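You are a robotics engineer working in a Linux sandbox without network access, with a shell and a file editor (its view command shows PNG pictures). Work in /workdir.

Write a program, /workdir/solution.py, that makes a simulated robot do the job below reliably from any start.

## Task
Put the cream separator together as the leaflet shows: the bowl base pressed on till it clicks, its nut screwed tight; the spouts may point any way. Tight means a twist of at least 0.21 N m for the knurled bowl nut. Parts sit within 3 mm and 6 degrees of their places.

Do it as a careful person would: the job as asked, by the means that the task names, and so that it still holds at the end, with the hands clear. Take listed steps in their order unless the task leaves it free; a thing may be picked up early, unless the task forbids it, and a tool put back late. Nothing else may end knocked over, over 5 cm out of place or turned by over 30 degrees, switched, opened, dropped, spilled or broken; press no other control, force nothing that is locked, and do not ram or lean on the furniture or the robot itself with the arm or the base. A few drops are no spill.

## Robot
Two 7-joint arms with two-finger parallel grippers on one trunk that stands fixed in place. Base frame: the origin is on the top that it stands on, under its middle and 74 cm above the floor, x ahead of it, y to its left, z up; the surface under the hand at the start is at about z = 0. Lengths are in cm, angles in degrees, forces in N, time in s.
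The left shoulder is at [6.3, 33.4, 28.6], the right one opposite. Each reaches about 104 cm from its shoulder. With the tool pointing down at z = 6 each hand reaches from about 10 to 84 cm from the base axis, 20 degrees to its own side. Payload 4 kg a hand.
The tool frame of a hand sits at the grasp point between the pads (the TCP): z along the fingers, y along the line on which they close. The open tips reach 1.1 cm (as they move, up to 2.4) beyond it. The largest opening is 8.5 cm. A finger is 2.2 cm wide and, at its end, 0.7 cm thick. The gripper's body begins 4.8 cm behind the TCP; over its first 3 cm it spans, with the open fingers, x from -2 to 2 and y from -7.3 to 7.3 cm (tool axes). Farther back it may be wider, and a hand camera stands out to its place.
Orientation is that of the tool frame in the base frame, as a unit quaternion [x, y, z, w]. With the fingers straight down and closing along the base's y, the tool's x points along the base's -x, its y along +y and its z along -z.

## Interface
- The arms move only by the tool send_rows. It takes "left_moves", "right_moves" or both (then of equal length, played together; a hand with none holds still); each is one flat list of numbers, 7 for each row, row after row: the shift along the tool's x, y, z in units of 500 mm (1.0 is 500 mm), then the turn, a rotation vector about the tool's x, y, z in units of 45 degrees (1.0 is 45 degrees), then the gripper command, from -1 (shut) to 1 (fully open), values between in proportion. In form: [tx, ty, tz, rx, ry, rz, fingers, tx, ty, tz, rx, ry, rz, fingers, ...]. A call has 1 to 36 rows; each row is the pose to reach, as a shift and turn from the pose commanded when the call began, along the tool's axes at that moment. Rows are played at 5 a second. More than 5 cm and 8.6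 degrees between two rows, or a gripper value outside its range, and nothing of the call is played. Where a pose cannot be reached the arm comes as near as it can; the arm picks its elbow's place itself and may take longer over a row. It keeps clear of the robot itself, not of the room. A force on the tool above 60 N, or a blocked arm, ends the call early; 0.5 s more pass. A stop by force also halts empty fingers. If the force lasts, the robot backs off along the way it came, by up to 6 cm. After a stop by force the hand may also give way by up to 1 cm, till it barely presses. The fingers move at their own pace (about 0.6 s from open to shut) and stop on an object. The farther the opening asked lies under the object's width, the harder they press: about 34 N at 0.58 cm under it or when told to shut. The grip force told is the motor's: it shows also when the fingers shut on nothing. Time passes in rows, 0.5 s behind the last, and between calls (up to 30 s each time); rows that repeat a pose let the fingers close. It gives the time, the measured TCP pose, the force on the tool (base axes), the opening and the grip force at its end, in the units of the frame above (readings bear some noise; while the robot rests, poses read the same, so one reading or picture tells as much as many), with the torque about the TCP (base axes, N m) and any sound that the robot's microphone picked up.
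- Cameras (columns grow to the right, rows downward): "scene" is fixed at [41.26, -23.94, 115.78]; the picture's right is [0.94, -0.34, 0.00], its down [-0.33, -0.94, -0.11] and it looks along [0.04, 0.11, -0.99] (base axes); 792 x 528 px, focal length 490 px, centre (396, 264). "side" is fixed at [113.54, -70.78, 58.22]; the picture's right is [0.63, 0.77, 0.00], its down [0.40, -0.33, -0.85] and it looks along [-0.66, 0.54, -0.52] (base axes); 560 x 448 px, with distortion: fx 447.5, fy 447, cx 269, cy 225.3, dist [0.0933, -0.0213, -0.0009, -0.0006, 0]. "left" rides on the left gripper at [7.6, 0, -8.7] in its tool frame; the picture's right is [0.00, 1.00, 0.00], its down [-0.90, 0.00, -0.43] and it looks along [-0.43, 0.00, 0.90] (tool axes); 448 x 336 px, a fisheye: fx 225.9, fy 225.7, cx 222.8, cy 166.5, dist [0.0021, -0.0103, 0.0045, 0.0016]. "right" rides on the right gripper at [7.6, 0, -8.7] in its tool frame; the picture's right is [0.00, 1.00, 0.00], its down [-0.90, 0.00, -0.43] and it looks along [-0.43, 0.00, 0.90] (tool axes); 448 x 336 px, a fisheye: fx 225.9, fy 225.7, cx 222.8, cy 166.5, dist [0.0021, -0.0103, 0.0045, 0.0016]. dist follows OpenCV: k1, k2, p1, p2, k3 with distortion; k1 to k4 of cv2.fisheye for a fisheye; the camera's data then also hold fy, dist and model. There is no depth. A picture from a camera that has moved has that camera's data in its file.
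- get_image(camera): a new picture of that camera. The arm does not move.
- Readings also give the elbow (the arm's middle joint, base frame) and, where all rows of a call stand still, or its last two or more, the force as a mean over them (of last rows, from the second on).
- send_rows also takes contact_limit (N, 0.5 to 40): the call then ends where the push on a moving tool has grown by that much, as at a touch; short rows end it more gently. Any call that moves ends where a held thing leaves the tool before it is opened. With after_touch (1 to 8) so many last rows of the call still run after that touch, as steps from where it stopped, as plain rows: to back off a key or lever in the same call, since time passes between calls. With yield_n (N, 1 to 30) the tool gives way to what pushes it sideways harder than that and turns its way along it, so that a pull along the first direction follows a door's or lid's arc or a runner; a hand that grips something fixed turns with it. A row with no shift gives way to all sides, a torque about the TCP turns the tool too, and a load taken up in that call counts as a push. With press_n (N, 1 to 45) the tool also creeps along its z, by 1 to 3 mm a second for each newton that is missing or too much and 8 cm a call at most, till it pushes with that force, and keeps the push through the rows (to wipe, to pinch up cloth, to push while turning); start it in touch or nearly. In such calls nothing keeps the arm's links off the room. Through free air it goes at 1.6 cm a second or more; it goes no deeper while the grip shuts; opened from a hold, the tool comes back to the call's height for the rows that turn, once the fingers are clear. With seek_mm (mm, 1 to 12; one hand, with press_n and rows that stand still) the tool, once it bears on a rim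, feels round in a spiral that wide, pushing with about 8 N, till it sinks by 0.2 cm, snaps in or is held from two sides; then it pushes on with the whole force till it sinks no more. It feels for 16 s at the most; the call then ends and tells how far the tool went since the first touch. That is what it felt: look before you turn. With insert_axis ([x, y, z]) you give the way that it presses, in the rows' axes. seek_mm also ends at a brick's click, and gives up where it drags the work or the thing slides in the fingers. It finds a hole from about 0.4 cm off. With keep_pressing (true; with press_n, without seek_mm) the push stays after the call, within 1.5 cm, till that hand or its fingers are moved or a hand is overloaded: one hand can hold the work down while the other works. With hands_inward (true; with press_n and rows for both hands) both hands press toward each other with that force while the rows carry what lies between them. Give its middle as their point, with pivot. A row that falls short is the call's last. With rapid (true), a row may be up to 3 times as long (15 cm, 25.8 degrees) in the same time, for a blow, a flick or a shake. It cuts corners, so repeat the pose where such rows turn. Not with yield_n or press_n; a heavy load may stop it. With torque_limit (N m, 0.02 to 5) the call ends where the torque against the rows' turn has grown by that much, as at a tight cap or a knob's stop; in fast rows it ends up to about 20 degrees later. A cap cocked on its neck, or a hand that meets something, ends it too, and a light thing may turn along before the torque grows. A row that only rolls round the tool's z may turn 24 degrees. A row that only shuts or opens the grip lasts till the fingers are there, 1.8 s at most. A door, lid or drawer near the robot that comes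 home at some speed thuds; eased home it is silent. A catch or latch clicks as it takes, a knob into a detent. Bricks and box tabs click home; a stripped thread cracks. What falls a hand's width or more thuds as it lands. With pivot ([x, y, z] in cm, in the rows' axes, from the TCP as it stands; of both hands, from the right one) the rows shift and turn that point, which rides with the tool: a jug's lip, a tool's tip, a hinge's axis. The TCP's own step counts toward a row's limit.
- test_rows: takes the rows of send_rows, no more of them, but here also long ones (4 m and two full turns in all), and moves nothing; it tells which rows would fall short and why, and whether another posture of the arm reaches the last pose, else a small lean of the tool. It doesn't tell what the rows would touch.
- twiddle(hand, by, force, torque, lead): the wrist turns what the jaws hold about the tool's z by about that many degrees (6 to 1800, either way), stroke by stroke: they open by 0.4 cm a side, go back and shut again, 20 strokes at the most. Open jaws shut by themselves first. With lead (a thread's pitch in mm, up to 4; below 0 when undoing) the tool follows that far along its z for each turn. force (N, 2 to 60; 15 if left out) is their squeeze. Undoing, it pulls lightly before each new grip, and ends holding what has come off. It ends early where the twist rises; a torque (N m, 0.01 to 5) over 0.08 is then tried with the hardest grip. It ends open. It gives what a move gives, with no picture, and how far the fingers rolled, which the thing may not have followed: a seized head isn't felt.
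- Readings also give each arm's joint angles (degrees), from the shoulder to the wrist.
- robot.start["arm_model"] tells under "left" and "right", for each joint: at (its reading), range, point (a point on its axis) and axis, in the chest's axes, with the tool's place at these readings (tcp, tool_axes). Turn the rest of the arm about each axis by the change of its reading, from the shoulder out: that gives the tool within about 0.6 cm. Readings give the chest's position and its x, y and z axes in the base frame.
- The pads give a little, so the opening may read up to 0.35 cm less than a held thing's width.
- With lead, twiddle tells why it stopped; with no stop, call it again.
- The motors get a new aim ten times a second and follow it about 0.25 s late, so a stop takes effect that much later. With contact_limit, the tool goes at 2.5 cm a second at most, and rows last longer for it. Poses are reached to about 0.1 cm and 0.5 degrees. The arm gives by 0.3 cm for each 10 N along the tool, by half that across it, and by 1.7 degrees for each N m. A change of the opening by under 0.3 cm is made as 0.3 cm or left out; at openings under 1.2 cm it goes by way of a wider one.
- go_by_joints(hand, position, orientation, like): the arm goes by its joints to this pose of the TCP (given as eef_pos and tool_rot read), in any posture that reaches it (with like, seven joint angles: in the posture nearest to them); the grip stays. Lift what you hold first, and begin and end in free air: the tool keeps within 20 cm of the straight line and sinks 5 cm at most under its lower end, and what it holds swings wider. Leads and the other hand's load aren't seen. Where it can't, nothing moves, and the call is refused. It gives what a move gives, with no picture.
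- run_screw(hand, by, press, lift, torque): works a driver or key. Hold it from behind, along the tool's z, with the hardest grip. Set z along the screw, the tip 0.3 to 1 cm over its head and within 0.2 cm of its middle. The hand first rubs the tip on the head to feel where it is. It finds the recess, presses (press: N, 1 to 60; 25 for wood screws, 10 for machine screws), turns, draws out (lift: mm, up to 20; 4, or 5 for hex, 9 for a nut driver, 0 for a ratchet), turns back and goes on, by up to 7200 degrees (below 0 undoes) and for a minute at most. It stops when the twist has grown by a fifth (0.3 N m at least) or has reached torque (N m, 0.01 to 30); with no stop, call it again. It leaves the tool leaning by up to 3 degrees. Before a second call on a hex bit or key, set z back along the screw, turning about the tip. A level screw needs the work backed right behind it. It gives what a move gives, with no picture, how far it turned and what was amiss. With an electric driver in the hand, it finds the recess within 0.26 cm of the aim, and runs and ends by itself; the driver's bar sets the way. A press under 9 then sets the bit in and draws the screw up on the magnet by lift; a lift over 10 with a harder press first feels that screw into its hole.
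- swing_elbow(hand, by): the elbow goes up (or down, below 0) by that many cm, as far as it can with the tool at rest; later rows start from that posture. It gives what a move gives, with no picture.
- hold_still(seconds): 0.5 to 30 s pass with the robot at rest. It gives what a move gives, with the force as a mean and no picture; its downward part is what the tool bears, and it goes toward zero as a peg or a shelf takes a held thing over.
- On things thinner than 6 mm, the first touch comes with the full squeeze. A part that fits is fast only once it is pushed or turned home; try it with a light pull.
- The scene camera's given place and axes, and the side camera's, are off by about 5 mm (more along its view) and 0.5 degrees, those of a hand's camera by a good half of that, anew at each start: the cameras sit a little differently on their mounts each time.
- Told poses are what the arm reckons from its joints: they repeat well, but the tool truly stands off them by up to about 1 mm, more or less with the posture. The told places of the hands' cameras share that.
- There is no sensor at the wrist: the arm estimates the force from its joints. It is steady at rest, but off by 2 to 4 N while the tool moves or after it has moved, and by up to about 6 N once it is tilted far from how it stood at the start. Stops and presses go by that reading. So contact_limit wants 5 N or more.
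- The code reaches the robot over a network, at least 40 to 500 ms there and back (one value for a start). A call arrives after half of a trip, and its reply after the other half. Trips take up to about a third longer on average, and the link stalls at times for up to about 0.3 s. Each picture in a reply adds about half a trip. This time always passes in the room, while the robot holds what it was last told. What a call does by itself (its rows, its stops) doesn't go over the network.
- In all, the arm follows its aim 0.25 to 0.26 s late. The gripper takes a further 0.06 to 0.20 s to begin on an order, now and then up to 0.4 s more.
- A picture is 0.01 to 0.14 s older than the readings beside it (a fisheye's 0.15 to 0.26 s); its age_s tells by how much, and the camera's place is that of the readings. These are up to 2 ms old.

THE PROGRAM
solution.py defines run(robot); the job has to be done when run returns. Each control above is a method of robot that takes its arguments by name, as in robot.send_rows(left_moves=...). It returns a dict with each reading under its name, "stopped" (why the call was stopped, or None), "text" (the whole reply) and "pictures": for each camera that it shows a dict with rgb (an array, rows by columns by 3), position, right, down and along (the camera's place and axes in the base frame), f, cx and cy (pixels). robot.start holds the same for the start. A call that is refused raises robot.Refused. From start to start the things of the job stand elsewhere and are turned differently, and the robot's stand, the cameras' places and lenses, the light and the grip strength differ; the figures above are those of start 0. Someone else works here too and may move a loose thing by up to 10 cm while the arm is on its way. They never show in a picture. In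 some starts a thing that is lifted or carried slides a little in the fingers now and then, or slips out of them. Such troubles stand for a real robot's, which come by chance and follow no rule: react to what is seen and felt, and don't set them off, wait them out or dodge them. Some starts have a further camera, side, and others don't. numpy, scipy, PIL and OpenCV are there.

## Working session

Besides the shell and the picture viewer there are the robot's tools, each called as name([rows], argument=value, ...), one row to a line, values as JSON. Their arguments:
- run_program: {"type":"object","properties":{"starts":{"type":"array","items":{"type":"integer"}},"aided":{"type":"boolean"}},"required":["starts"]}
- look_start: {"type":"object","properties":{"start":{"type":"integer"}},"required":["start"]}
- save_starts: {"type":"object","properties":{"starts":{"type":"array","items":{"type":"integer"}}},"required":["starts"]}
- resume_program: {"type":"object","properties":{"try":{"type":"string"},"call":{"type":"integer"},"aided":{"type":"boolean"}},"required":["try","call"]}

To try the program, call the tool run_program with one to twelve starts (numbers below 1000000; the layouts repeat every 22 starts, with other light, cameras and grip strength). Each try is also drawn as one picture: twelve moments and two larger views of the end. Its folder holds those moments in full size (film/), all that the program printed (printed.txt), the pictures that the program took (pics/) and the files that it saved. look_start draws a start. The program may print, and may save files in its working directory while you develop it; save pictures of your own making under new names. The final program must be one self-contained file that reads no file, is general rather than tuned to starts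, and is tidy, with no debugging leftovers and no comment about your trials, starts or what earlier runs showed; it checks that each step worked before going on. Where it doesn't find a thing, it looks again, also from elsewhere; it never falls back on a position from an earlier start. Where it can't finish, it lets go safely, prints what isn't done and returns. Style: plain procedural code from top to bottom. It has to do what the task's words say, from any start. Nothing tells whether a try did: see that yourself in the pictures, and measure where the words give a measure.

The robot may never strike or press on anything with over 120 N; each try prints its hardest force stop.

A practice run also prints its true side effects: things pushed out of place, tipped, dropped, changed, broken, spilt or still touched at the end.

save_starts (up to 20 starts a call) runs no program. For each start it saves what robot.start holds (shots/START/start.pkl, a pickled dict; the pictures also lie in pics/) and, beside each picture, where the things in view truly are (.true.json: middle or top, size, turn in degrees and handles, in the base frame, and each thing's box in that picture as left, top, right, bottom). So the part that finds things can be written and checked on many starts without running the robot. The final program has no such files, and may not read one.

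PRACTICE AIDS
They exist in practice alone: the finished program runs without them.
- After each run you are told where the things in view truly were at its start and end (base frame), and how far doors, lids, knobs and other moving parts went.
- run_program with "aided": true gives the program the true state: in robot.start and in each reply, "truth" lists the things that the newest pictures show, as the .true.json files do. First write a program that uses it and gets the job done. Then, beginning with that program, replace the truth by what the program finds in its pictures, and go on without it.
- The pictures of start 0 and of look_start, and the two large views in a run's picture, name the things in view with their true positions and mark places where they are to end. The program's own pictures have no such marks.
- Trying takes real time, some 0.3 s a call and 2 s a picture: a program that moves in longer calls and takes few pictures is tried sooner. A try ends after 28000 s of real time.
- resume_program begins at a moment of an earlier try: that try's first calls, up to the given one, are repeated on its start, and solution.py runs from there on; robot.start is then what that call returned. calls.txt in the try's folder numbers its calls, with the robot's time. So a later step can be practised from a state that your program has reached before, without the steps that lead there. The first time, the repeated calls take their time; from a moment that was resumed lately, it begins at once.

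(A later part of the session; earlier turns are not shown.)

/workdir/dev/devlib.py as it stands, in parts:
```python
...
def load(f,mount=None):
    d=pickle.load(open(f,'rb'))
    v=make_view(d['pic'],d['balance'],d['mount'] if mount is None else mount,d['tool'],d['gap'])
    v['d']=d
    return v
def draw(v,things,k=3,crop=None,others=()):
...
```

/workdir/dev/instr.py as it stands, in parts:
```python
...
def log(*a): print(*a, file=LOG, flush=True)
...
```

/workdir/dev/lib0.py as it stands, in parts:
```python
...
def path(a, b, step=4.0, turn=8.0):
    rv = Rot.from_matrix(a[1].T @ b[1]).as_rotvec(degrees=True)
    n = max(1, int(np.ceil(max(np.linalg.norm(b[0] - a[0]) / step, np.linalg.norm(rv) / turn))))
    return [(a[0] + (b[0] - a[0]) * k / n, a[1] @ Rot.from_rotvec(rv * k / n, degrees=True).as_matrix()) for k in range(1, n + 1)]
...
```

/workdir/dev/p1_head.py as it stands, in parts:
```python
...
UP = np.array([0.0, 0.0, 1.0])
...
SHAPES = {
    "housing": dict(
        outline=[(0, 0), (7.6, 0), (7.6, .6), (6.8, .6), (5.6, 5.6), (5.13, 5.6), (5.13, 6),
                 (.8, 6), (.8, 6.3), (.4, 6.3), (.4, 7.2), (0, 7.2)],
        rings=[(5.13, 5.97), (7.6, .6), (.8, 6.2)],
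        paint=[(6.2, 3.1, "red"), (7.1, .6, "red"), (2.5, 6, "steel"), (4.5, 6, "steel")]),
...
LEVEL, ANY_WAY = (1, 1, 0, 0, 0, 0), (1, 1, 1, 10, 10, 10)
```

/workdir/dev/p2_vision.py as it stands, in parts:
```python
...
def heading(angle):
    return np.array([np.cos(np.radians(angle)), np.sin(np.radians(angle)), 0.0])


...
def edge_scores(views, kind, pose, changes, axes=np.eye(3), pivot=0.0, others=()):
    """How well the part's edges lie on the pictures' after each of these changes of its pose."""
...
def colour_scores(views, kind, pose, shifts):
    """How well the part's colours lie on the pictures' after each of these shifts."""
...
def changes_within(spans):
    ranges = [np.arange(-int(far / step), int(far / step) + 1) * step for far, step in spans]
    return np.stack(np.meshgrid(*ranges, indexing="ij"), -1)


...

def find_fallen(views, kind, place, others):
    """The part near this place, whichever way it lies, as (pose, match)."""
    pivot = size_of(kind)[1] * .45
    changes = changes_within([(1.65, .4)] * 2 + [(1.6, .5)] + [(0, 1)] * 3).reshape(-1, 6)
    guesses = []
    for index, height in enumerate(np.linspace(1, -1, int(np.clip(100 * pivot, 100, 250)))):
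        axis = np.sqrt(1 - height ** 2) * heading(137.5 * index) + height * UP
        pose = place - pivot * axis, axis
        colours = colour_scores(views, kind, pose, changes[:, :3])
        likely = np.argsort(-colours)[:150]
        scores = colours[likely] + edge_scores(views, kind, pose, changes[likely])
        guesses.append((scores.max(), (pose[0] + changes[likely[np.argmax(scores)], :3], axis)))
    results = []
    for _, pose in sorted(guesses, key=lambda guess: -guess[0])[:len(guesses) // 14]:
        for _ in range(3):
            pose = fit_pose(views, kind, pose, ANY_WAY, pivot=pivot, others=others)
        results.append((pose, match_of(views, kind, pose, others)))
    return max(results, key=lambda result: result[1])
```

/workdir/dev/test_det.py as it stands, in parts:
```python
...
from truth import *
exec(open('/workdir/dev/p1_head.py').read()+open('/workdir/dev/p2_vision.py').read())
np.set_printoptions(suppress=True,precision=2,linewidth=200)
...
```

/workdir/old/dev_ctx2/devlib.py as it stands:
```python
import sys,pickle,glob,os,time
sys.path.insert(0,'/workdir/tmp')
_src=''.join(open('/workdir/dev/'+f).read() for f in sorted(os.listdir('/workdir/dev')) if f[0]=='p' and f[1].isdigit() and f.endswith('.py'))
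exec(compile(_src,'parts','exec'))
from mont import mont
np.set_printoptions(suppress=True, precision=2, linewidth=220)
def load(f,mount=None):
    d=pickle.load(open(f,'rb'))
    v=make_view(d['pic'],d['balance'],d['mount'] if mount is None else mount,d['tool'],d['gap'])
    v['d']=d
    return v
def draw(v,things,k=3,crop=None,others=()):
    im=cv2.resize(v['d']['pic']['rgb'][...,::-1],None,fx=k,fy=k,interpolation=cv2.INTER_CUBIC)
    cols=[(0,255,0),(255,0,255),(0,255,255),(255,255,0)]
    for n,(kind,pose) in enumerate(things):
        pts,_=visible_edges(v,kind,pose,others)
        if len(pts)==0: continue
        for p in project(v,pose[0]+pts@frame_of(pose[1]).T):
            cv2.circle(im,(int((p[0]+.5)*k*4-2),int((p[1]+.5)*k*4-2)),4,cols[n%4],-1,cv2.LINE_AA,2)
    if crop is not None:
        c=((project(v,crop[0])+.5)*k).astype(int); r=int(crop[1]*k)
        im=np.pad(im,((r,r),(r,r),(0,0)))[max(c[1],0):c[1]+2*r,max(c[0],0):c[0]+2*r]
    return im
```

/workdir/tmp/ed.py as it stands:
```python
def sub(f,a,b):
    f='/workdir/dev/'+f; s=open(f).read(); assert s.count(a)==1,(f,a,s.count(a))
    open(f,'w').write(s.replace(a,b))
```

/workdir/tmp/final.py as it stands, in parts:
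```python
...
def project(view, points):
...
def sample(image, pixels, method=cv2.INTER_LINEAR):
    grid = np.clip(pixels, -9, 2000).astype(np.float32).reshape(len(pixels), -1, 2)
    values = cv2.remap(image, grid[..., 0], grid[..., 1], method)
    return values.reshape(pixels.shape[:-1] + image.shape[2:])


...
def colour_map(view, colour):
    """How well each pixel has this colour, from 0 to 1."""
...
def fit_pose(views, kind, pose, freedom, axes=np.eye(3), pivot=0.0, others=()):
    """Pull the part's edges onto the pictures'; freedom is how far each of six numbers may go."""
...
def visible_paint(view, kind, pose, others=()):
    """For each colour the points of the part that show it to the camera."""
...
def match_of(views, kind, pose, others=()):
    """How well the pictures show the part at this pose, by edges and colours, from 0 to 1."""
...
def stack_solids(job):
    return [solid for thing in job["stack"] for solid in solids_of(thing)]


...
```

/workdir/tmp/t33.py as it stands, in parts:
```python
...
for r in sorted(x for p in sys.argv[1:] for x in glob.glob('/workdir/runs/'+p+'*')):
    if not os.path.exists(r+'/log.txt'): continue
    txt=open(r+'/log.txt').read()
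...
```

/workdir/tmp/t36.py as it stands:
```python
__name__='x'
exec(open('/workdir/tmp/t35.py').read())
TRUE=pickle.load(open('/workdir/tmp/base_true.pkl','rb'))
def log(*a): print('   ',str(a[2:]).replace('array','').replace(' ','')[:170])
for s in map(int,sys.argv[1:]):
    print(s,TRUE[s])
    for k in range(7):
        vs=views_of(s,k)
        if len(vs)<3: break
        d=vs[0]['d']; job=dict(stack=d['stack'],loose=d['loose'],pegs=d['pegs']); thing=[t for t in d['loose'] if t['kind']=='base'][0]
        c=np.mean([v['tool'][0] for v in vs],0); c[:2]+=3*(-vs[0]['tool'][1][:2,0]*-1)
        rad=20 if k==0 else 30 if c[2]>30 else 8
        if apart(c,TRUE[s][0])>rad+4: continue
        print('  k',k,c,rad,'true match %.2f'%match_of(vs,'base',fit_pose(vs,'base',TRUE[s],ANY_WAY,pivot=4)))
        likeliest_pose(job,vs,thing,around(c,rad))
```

```bash
cd /workdir && cat > tmp/e38.py <<'EOF'
import sys; sys.path.insert(0,'tmp')
from ed import sub
sub('p2_vision.py', '''    changes = changes_within([(1.65, .4)] * 2 + [(1.6, .5)] + [(0, 1)] * 3).reshape(-1, 6)
    guesses = []
    for index, height in enumerate(np.linspace(1, -1, int(np.clip(100 * pivot, 100, 250)))):
        axis = np.sqrt(1 - height ** 2) * heading(137.5 * index) + height * UP
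        pose = place - pivot * axis, axis
        colours = colour_scores(views, kind, pose, changes[:, :3])
        likely = np.argsort(-colours)[:150]
        scores = colours[likely] + edge_scores(views, kind, pose, changes[likely])
        guesses.append((scores.max(), (pose[0] + changes[likely[np.argmax(scores)], :3], axis)))
    results = []
    for _, pose in sorted(guesses, key=lambda guess: -guess[0])[:len(guesses) // 14]:
        for _ in range(3):
''', '''    near = changes_within([(1.65, .4)] * 2 + [(1.6, .5)] + [(0, 1)] * 3).reshape(-1, 6)
    level = changes_within([(pivot + 1.3, .4)] * 2 + [(0, 1)] * 4).reshape(-1, 6)
    count, aloft, on_table = int(np.clip(100 * pivot, 100, 250)), [], []
    for index, height in enumerate(np.linspace(1, -1, count)):
        slant = np.sqrt(1 - height ** 2)
        axis = slant * heading(137.5 * index) + height * UP
        foot = place - pivot * axis
        aloft.append(best_shift(views, kind, (foot, axis), near))
        if place[2] < 9:
            resting = np.max(np.dot(SHAPES[kind]["outline"], (slant, -height)))
            on_table.append(best_shift(views, kind, (np.r_[foot[:2], resting], axis), level))
    results = []
    for _, pose in [guess for guesses in (aloft, on_table)
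                    for guess in sorted(guesses, key=lambda guess: -guess[0])[:count // 20]]:
        for _ in range(3):
''')
sub('p2_vision.py', '''def find_fallen(views, kind, place, others):
''', '''def best_shift(views, kind, pose, changes):
    """The score of the best of these shifts of the pose, and the pose so shifted."""
    colours = colour_scores(views, kind, pose, changes[:, :3])
    likely = np.argsort(-colours)[:150]
    scores = colours[likely] + edge_scores(views, kind, pose, changes[likely])
    return scores.max(), (pose[0] + changes[likely[np.argmax(scores)], :3], pose[1])


def find_fallen(views, kind, place, others):
''')
EOF
python3 tmp/e38.py; time (python3 tmp/t36.py 145 146 > tmp/o1.txt 2>&1 & python3 tmp/t36.py 147 149 > tmp/o2.txt 2>&1; wait); cat tmp/o1.txt tmp/o2.txt | cut -c1-130; grep -c "^likeliest" runs/0{19,20,22,23,24}*/log.txt | grep -v ":0" | tr '\n' ' ' | sed 's/runs\///g; s/\/log.txt//g'
```

```text
145 (array([ 26.68, -38.9 ,   4.23]), array([ 0.03, -0.95, -0.32]))
  k 0 [ 40.98 -30.13  19.97] 20 true match 0.71
    ([(([26.94,-38.53,4.61]),([-0.06,-0.92,-0.4]),0.59),(([40.99,-30.12,6.45]),([0.,0.,1.]),0.0),(([37.88,-30.31,15.79]),([0.79,0.
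  k 1 [ 28.29 -39.22  19.95] 8 true match 0.78
    ([(([26.77,-38.9,3.97]),([0.,-0.95,-0.31]),0.76),(([40.99,-30.12,6.45]),([0.,0.,1.]),0.0)],)
  k 2 [ 40.99 -30.14  32.02] 30 true match 0.73
    ([(([26.64,-38.91,3.97]),([0.01,-0.95,-0.33]),0.71),(([10.1,-32.76,3.47]),([-1.,-0.06,0.]),0.47),(([11.81,-32.87,8.99]),([-0.3
146 (array([ 17.95, -52.15,   3.23]), array([ 0.98,  0.08, -0.16]))
  k 1 [ 22.68 -51.09  19.92] 8 true match 0.23
    ([(([17.59,-51.38,4.17]),([0.92,-0.05,-0.39]),0.54),(([17.1,-51.47,4.99]),([0.9,-0.04,-0.43]),0.38),(([19.1,-51.33,3.15]),([-0
  k 2 [ 41.02 -30.06  31.98] 30 true match 0.35
    ([(([17.68,-51.22,4.]),([0.94,-0.09,-0.33]),0.57),(([11.42,-32.13,6.32]),([-0.6,-0.52,-0.61]),0.48),(([62.49,-59.67,4.31]),([0
  k 4 [ 44.95 -53.24  31.98] 30 true match 0.37
    ([(([17.98,-51.64,5.92]),([0.81,-0.01,-0.58]),0.48),(([17.94,-51.55,5.85]),([0.82,-0.02,-0.58]),0.48),(([14.19,-44.35,4.68]),(
  k 5 [ 20.09 -48.47  20.04] 8 true match 0.44
    ([(([17.74,-51.37,4.06]),([0.94,-0.07,-0.33]),0.62),(([16.06,-51.17,5.28]),([0.89,-0.07,-0.46]),0.35),(([41.03,-30.05,6.45]),(
147 (array([36.78, 17.93,  4.05]), array([-0.38, -0.88, -0.3 ]))
  k 0 [40.93 30.07 20.03] 20 true match 0.71
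    ([(([36.78,17.93,4.05]),([-0.37,-0.88,-0.3]),0.72),(([18.28,14.92,6.81]),([0.79,0.,-0.61]),0.42),(([40.92,30.11,6.45]),([0.,0.
  k 1 [41.03 29.89 31.99] 30 true match 0.77
    ([(([36.78,17.88,3.92]),([-0.38,-0.87,-0.3]),0.77),(([4.35,28.33,3.42]),([-0.07,1.,0.01]),0.49),(([70.,58.73,7.01]),([-0.61,0.
  k 2 [46.48  5.84 31.99] 30 true match 0.80
    ([(([36.86,17.98,4.26]),([-0.38,-0.86,-0.34]),0.8),(([25.15,19.4,5.03]),([-0.82,0.34,-0.47]),0.47),(([40.92,30.11,6.45]),([0.,
  k 3 [37.14 16.88 19.96] 8 true match 0.79
    ([(([36.84,17.95,4.05]),([-0.38,-0.87,-0.31]),0.79),(([40.92,30.11,6.45]),([0.,0.,1.]),0.0)],)
149 (array([ 22.85, -36.63,   4.04]), array([ 0.28, -0.92, -0.29]))
  k 0 [ 41.03 -30.07  19.97] 20 true match 0.70
    ([(([23.19,-53.17,5.19]),([-0.77,0.63,-0.06]),0.37),(([41.01,-30.07,6.45]),([0.,0.,1.]),0.0),(([37.65,-30.3,15.68]),([0.8,0.07
  k 1 [ 25.05 -44.97  19.97] 8 true match 0.69
    ([(([22.83,-36.38,4.04]),([0.25,-0.91,-0.33]),0.66),(([26.05,-43.88,4.06]),([-0.96,-0.29,0.03]),0.44),(([41.01,-30.07,6.45]),(
  k 2 [ 41.01 -30.05  31.97] 30 true match 0.64
    ([(([22.77,-36.88,3.56]),([0.31,-0.92,-0.23]),0.59),(([22.77,-36.88,3.55]),([0.31,-0.92,-0.23]),0.59),(([62.68,-60.49,3.86]),(
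  k 3 [ 46.1  -55.19  32.01] 30 true match 0.60
    ([(([22.8,-36.69,4.31]),([0.26,-0.91,-0.33]),0.56),(([53.06,-66.19,3.75]),([-1.,-0.05,-0.02]),0.43),(([23.08,-63.48,3.85]),([-
  k 5 [ 26.87 -34.03  20.02] 8 true match 0.70
    ([(([22.82,-36.53,3.94]),([0.27,-0.91,-0.3]),0.65),(([41.01,-30.07,6.45]),([0.,0.,1.]),0.0),(([45.55,-30.46,10.99]),([-0.94,0.
019_start0:4 019_start1:4 019_start11:7 019_start2:14 019_start4:4 019_start5:12 019_start6:7 019_start7:12 019_start8:5 019_start9:7 020_start102:1 020_start103:1 020_start104:2 020_start107:1 022_start121:1 022_start122:3 023_start130:8 023_start131:10 023_start132:6 023_start133:6 023_start134:6 023_start135:17 023_start136:5 023_start137:16 023_start138:10 023_start139:5 024_start140:3 024_start141:2 024_start142:14 024_start143:5 024_start144:7 024_start145:7 024_start146:7 024_start147:5 024_start148:31 024_start149:6 
real	9m15.718s
user	16m44.079s
sys	0m0.470s
```

```bash
cd /workdir && ls shots | head -30 | tr '\n' ' '; python3 - <<'EOF'
import glob,cv2,numpy as np
fs=[f for f in sorted(glob.glob('shots/*/pics/000_side.png'))][:4]
print(fs)
ims=[cv2.imread(f) for f in fs]
h=min(i.shape[0] for i in ims); w=min(i.shape[1] for i in ims)
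cv2.imwrite('tmp/a.png',np.vstack([np.hstack([i[:h,:w] for i in ims[k:k+2]]) for k in (0,2)]))
EOF
```

```text
0 1 10 11 12 13 14 15 16 17 18 19 2 20 21 22 23 24 25 26 27 28 29 3 30 31 32 33 34 35 ['shots/0/pics/000_side.png', 'shots/1/pics/000_side.png', 'shots/10/pics/000_side.png', 'shots/11/pics/000_side.png']
```

View /workdir/tmp/a.png

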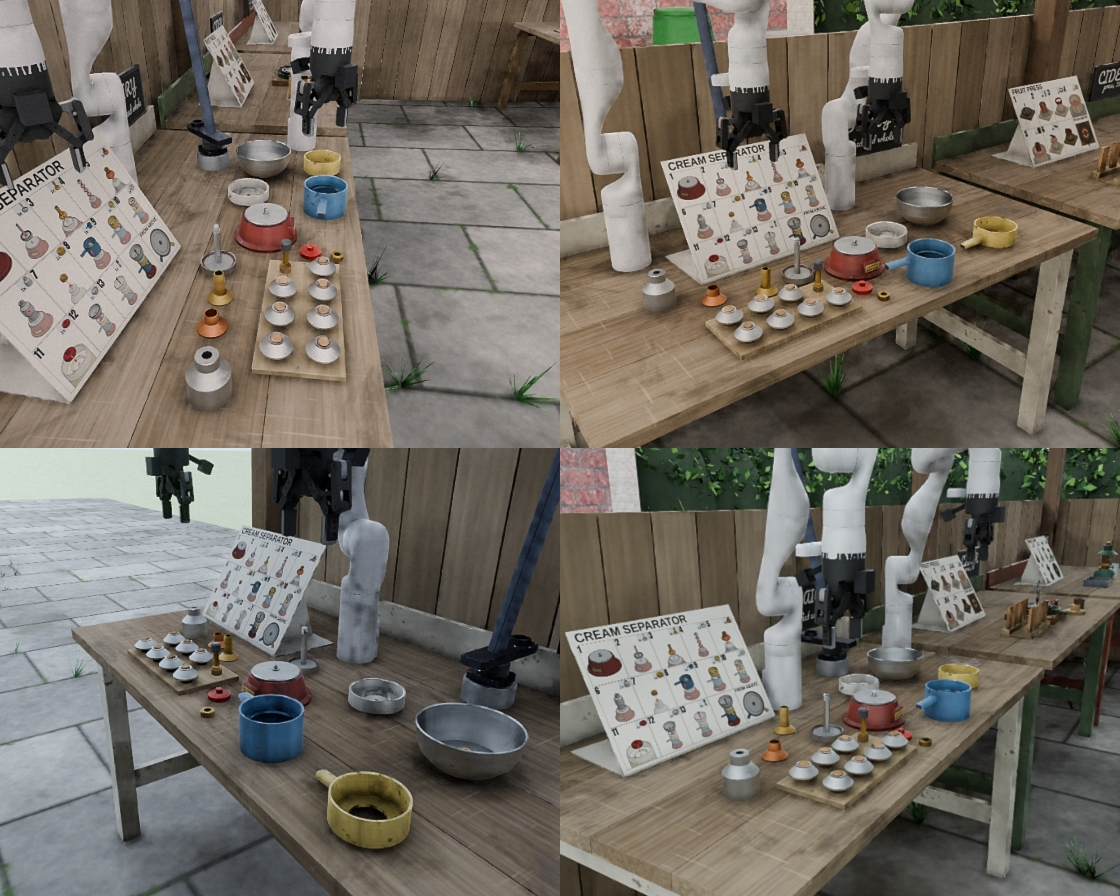

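```bash
cd /workdir && for s in 142 144; do echo "=== $s"; grep -v "^  #" runs/024_start$s/log.txt | sed -n '/== fit tap plug 0/,$p' | sed 's/array//g; s/  */ /g' | cut -c1-150 | head -22; done;  echo "=== 148"; grep -v "^  #" runs/024_start148/log.txt | grep -A7 "FORCED\|== fit .* [2-9]" | sed 's/array//g; s/  */ /g' | cut -c1-140 | grep -v "^steady\|^   true\|^ true" | head -90
```

```text
=== 142
== fit tap plug 0
plan tap plug right [-25.67 0. 0. ] 5.8
spot tap plug [ 41.64 -40.28 1.4 ] [(([ 41.82, -40.22, 1.4 ]), 0.76)]
plan tap plug right [-10.53 0. 0. ] 5.9
spot tap plug [ 41.82 -40.22 1.4 ] [(([ 41.81, -40.25, 1.4 ]), 0.77)]
 true in tool tap plug [-0.07 -0.03 3.86] tilt 0 [41.7, -40.2, 5.1]
gripped tap plug [ 41.81 -40.25 1.4 ] [ 41.83 -40.23 1.4 ] [0. 0. 1.] 0.8 gap 2.15
FORCED DROP tap plug row 4
== fit tap plug 1
likeliest tap plug [(([ 39.74, -49.7 , 4.81]), ([-0.1 , -0.79, -0.61]), 0.54), (([ 49.03, -44.65, 1.22]), ([-0.89, -0.38, 0.26]), 0.45), (([ 47.61, -4
likeliest tap plug [(([ 40.51, -50.39, 6.79]), ([-0.18, -0.56, -0.81]), 0.48), (([ 40.74, -55.74, 8.03]), ([-0.13, -0.75, -0.65]), 0.37), (([ 41.66, -
plan tap plug right [-108.32 8. 0. ] passing -1.4
fallen (([ 40.55, -50.41, 6.73]), ([-0.2 , -0.54, -0.81])) 0.37815400321751336
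plan tap plug right [55.09 -8. 0. ] passing -1.0
fallen (([ 40.6 , -50.37, 6.74]), ([-0.2 , -0.55, -0.81])) 0.0
== fit tap plug 2
likeliest tap plug [(([ 26.13, -35.98, 0.93]), ([0.79, 0.62, 0.01]), np.float64(0.63)), (([ 48.32, -41.93, -0.14]), ([ 0.42, -0.8 , 0.44]), np.float64
likeliest tap plug [(([ 26.21, -36.14, 0.96]), ([0.79, 0.61, 0.05]), np.float64(0.5)), (([ 25.11, -27.24, 0.62]), ([-0.4 , -0.82, 0.41]), np.float64(0
== fit tap plug 3
likeliest tap plug [(([ 26.15, -36.18, 1.18]), ([ 0.78, 0.62, -0.03]), np.float64(0.49)), (([ 37.33, -57.79, 8.97]), ([ 0.42, 0.04, -0.91]), np.float6
== fit tap plug 4
likeliest tap plug [(([ 26.18, -36.18, 1.1 ]), ([ 0.78, 0.62, -0. ]), np.float64(0.48)), (([ 36.86, -57.31, 8.98]), ([ 0.5 , -0.03, -0.87]), np.float6
=== 144
== fit tap plug 0
plan tap plug right [19.11 0. 0. ] 5.4
spot tap plug [ 54.51 -16.66 1.4 ] [(([ 54.47, -16.64, 1.4 ]), 0.75)]
plan tap plug right [19.14 0. 0. ] 5.9
spot tap plug [ 54.47 -16.64 1.4 ] [(([ 54.47, -16.62, 1.4 ]), 0.75)]
 true in tool tap plug [-0.12 0.04 3.87] tilt 0 [54.4, -16.7, 5.1]
gripped tap plug [ 54.47 -16.62 1.4 ] [ 54.49 -16.61 1.4 ] [0. 0. 1.] 0.77 gap 2.21
FORCED DROP tap plug row 10
seated tap plug 1 [-0.02 0. 0.12] tilt 0.8 match 0.32
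seated tap plug 3 [-0.06 -0.06 -0.35] tilt 0.8 match 0.33
== fit tap plug 1
likeliest tap plug [(([49.88, -8.3 , 0.6 ]), ([-0.38, -0.91, 0.16]), 0.42), (([ 62.2 , -24.86, 7.1 ]), ([-0.4 , -0.11, -0.91]), 0.35), (([39.66, -9.9 
likeliest tap plug [(([47.98, -9.35, 6.49]), ([ 0.34, 0.02, -0.94]), 0.49), (([ 66.6 , -17.54, 6.16]), ([ 0.23, -0.57, -0.79]), 0.44), (([39.66, -9.9 
likeliest tap plug [(([50.22, -8.37, 0.75]), ([-0.47, -0.88, 0.1 ]), 0.38), (([39.66, -9.9 , 20.4 ]), ([0., 0., 1.]), 0.0), (([55.79, -8.84, 22.01]), 
likeliest tap plug [(([28.37, -6.47, 6.85]), ([ 0.31, -0.68, -0.67]), 0.37), (([ 2.55, -19.01, 5.17]), ([-0.75, -0.23, -0.61]), 0.26), (([39.66, -9.9 
likeliest tap plug [(([50.37, -8.31, 2.42]), ([-0.44, -0.87, -0.24]), 0.57), (([ 61.2 , -13.83, 7.25]), ([ 0.21, -0.31, -0.93]), 0.44), (([39.66, -9.9
likeliest tap plug [(([49.79, -8.14, 1.07]), ([-0.37, -0.93, -0.02]), 0.46), (([ 40.23, -11.47, 27.58]), ([-0.02, 0.33, -0.94]), 0.4), (([ 47.55, -12.
LOST tap plug
seated tank 3 [-0.06 0.1 0.08] tilt 1.4 match 0.78
seated tap plug 3 [-0.08 -0.02 -0.19] tilt 1.0 match 0.26
END tank 5 cpu 641 rss 389
=== 148
FORCED DROP base row 2
== fit base 1
likeliest base [(([ 27.07, -34.54, 0.01]), ([ 0.01, -0.01, 1. ]), 0.85), (([ 27.07, -34.54, 0.01]), ([ 0.01, -0.01, 1. ]), 0.85), (([ 27.07,
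plan base right [-2.81 -8. 0. ] 4.9
spot base [ 27.07 -34.54 0. ] [(([ 27.06, -34.56, 0. ]), 0.89)]
plan base right [-2.89 -8. 0. ] 4.9
spot base [ 27.06 -34.56 0. ] [(([ 27.1 , -34.55, 0. ]), 0.87)]
--
FORCED DROP distributor row 6
seated distributor 1 [-0.06 -0.1 0.1 ] tilt 1.3 match 0.00
seated distributor 3 [-0.03 -0.01 -0.06] tilt 1.2 match 0.00
== fit distributor 1
likeliest distributor [(([ 42.6 , -30.21, 16.74]), ([-0.86, -0.17, 0.47]), 0.01), (([ 43.26, -32.16, 13.83]), ([-0.84, 0.52, -0.15]), 0.01),
likeliest distributor [(([ 38.36, -54.34, -0.11]), ([0., 0., 1.]), 0.74), (([ 38.36, -54.34, -0.11]), ([0., 0., 1.]), 0.74), (([ 38.36, -54.
likeliest distributor [(([ 38.32, -54.3 , 0.05]), ([-0., -0., 1.]), 0.8), (([ 38.32, -54.3 , 0.05]), ([-0., -0., 1.]), 0.8), (([ 38.32, -54.
plan distributor right [-32.92 0. 0. ] 5.9
--
FORCED DROP necked disc row 5
== fit necked disc 1
likeliest necked disc [(([ 35.71, -48.94, -0.1 ]), ([0., 0., 1.]), 0.8), (([ 35.71, -48.94, -0.1 ]), ([0., 0., 1.]), 0.8), (([ 35.71, -48.94
plan necked disc right [-27.62 0. 0. ] 5.9
spot necked disc [ 35.71 -48.94 0. ] [(([ 35.71, -48.92, 0. ]), 0.8)]
plan necked disc right [-27.58 0. 0. ] 5.9
spot necked disc [ 35.71 -48.92 0. ] [(([ 35.7 , -48.89, 0. ]), 0.74)]
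--
FORCED DROP hood row 5
== fit hood 1
likeliest hood [(([ 37.3 , -55.65, -0.03]), ([0., 0., 1.]), 0.85), (([ 37.3 , -55.65, -0.03]), ([0., 0., 1.]), 0.85), (([ 37.3 , -55.65, -0.
likeliest hood [(([ 37.25, -55.59, -0. ]), ([ 0. , -0.01, 1. ]), 0.79), (([ 37.25, -55.59, -0. ]), ([ 0. , -0.01, 1. ]), 0.79), (([ 37.25, -
plan hood right [-35.43 0. 0. ] 5.9
spot hood [ 37.25 -55.59 0. ] [(([ 37.26, -55.65, 0. ]), 0.8)]
plan hood right [-35.49 0. 0. ] 5.9
spot hood [ 37.26 -55.65 0. ] [(([ 37.27, -55.67, 0. ]), 0.87)]
--
FORCED DROP nut row 7
== fit nut 1
likeliest nut [(([ 49.8 , -40.17, 1.25]), ([ 0.02, -0.83, 0.56]), 0.54), (([ 45.72, -40.09, 1.25]), ([ 0. , -0.84, 0.55]), 0.52), (([ 46.59,
likeliest nut [(([ 39.34, -31.36, 15.36]), ([-0.9 , -0.1 , 0.43]), 0.56), (([ 40.94, -30.07, 15.5 ]), ([0., 0., 1.]), 0.0), (([ 47.38, -40.3
== fit nut 2
likeliest nut [(([ 44.91, -40.06, 1.44]), ([ 0.03, -0.86, 0.5 ]), 0.53), (([ 50.69, -40.23, 1.27]), ([-0.01, -0.86, 0.51]), 0.5), (([ 33.59,
likeliest nut [(([ 50.87, -40.24, 1.76]), ([ 0.03, -0.97, 0.25]), 0.45), (([ 42.63, -45.89, 0.6 ]), ([-0.87, -0.01, 0.49]), 0.44), (([ 39.45
likeliest nut [(([ 39.46, -29.05, 16.22]), ([-0.65, 0.76, 0.08]), 0.22), (([ 39.34, -31.36, 15.36]), ([-0.9 , -0.1 , 0.43]), 0.0), (([ 8.32,
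likeliest nut [(([ 32.06, -24.98, 3.98]), ([-0.64, 0.33, 0.69]), 0.54), (([ 29.42, -22.91, 1.28]), ([ 0.94, 0.05, -0.35]), 0.53), (([ 38.74,
likeliest nut [(([ 29.63, -21.86, 3.03]), ([ 0.71, -0.5 , -0.49]), 0.48), (([ 41.03, -31.07, 16.06]), ([-0.04, -0.96, 0.26]), 0.23), (([ 39.
== fit nut 3
 SHORT right [ 45.22 -57.89 39. -32. 0. 0. ]
likeliest nut [(([ 30.48, -22.46, 2.44]), ([-0.71, 0.5 , 0.49]), 0.0), (([ 13.01, -14.4 , 8.74]), ([ 0.29, 0.01, -0.96]), 0.0), (([ 28.33, -
likeliest nut [(([ 9.06, -38.28, 3.78]), ([-0.25, 0.97, 0.02]), 0.73), (([ 30.48, -22.46, 2.44]), ([-0.71, 0.5 , 0.49]), 0.0)]
likeliest nut [(([ 9.4 , -39.5 , 3.09]), ([1. , 0.04, 0.01]), 0.48), (([ 30.48, -22.46, 2.44]), ([-0.71, 0.5 , 0.49]), 0.0), (([ 16.08, -42.
== fit nut 4
 SHORT right [ 8.81 -38.39 20. -61.97 -30. 0. ]
likeliest nut [(([ 8.48, -39.39, 1.77]), ([-0.37, 0.79, 0.49]), 0.52), (([ 9.4 , -39.5 , 3.09]), ([1. , 0.04, 0.01]), 0.0), (([ 1.63, -35.4 
== fit nut 5
 SHORT right [ 1.53 -21.39 20. -68.89 15. -0. ]
 SHORT right [ 17.97 -39.08 20. -68.89 -10.89 -10.32]
 SHORT right [ 1.25 -45.54 20. -68.89 -10.89 10.32]
likeliest nut [(([ 29.38, -22.64, 2.37]), ([-0.73, 0.6 , -0.33]), 0.6), (([ -6.42, -28.73, 1.1 ]), ([ 0.68, -0.04, -0.73]), 0.51), (([ 6.84,
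 SHORT right [ 45.22 -57.89 39. -32. 0. 0. ]
 SHORT right [ 45.22 -57.89 39. -32. 0. 0. ]
 SHORT right [ 45.22 -57.89 39. -32. 0. 0. ]
--
== fit nut 6
 SHORT right [ 45.22 -57.89 39. -32. 0. 0. ]
 SHORT right [ 45.22 -57.89 39. -32. 0. 0. ]
 SHORT right [ 45.22 -57.89 39. -32. 0. 0. ]
likeliest nut [(([-2.07, -6.11, 2.14]), ([0.09, 1. , 0.02]), 0.64), (([ 6.41, -16.2 , 0.74]), ([-0.85, -0.03, 0.53]), 0.0), (([ -0.45, -26.8
 SHORT right [ -8.99 -7.16 20. 106.82 0. 0. ]
 SHORT right [ 4.27 -3.15 20. 106.82 0. 0. ]
likeliest nut [(([ 6.41, -16.2 , 0.74]), ([-0.85, -0.03, 0.53]), 0.0), (([-6.23, -6.85, 5.84]), ([-0.99, -0. , 0.1 ]), 0.0), (([-9.95, -7.07
--
== fit nut 7
likeliest nut [(([ 30.54, -22.06, 2.33]), ([-0.78, 0.4 , 0.47]), 0.0), (([ 14.13, -14.3 , 8.43]), ([-0.85, 0.08, 0.51]), 0.0), (([34.26, -9.
likeliest nut [(([ 30.36, -20.92, 1.05]), ([-0.82, 0.28, 0.5 ]), 0.52), (([ 32.45, -21.76, 4.22]), ([-0.89, 0.09, 0.44]), 0.46), (([ 30.54, 
likeliest nut [(([ 30.3 , -20.54, 0.87]), ([-0.87, 0.32, 0.38]), 0.5), (([ 35.14, -16.39, 2.48]), ([ 1. , -0.05, 0.07]), 0.37), (([ 30.54, -
LOST nut
END hood 11 cpu 464 rss 452
```

```bash
cd /workdir && cat > tmp/t37.py <<'EOF'
exec(open('/workdir/dev/devlib.py').read())
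import re
def triples(r,kind):
    n=0; out=[]
    for l in open(r+'/log.txt').read().split('\n'):
        if l.startswith('  #'): n=int(l.split()[0][1:])
        if l.startswith('likeliest '+kind+' ['):
            out.append([f for f in sorted(glob.glob(r+'/v*_*t_*.pkl'),key=lambda f:int(f.split('/v')[1].split('_')[0])) if int(f.split('/v')[1].split('_')[0])<=n+1][-3:])
    return out
CASES=[('024_start142',3,([26.2,-36.15,1.05],[.79,.61,0])),('024_start142',4,([26.2,-36.15,1.05],[.79,.61,0])),('024_start144',0,([49.8,-8.2,1.05],[-.37,-.93,0])),('024_start144',2,([49.8,-8.2,1.05],[-.37,-.93,0]))]
if __name__=='__main__':
    ims=[]
    for r,k,pose in CASES:
        vs=[load(f) for f in triples('/workdir/runs/'+r,'tap plug')[k]]; pose=tuple(map(np.array,pose))
        d=vs[0]['d']; job=dict(stack=d['stack'],loose=d['loose'],pegs=d['pegs']); oth=stack_solids(job)
        for _ in range(3): pose=fit_pose(vs,'tap plug',pose,ANY_WAY,pivot=3,others=oth)
        print(r,pose,[round(match_of([v],'tap plug',pose,oth),2) for v in vs],[{c:round(float(sample(colour_map(v,c),project(v,s)).mean()),2) for c,s in visible_paint(v,'tap plug',pose,oth).items()} for v in vs])
        ims.append(np.hstack([draw(v,[('tap plug',pose)],5,(pose[0]+3.5*pose[1],30),oth) for v in vs]))
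    cv2.imwrite('/workdir/tmp/a.png',np.vstack(ims))
EOF
python3 tmp/t37.py
```

```text
024_start142 (array([ 26.21, -36.15,   1.02]), array([0.79, 0.61, 0.04])) [0.72, 0.08, 0.74] [{'pale brass': 0.9}, {'pale brass': 0.0, 'slate': 0.96}, {'pale brass': 0.95, 'slate': 0.99}]
024_start142 (array([ 26.17, -36.16,   1.06]), array([0.78, 0.62, 0.  ])) [0.75, 0.12, 0.67] [{'pale brass': 0.95}, {'pale brass': 0.0, 'slate': 1.0}, {'pale brass': 0.97, 'slate': 0.98}]
024_start144 (array([49.77, -8.18,  1.11]), array([-0.35, -0.93,  0.11])) [0.0, 0.25, 0.56] [{}, {'pale brass': 0.42, 'slate': 0.98}, {'pale brass': 0.9, 'slate': 0.76}]
024_start144 (array([49.63, -8.17,  0.77]), array([-0.33, -0.94,  0.05])) [0.11, 0.5, 0.53] [{'pale brass': 0.0, 'slate': 0.98}, {'pale brass': 0.86, 'slate': 0.91}, {'pale brass': 0.78, 'slate': 0.74}]
```

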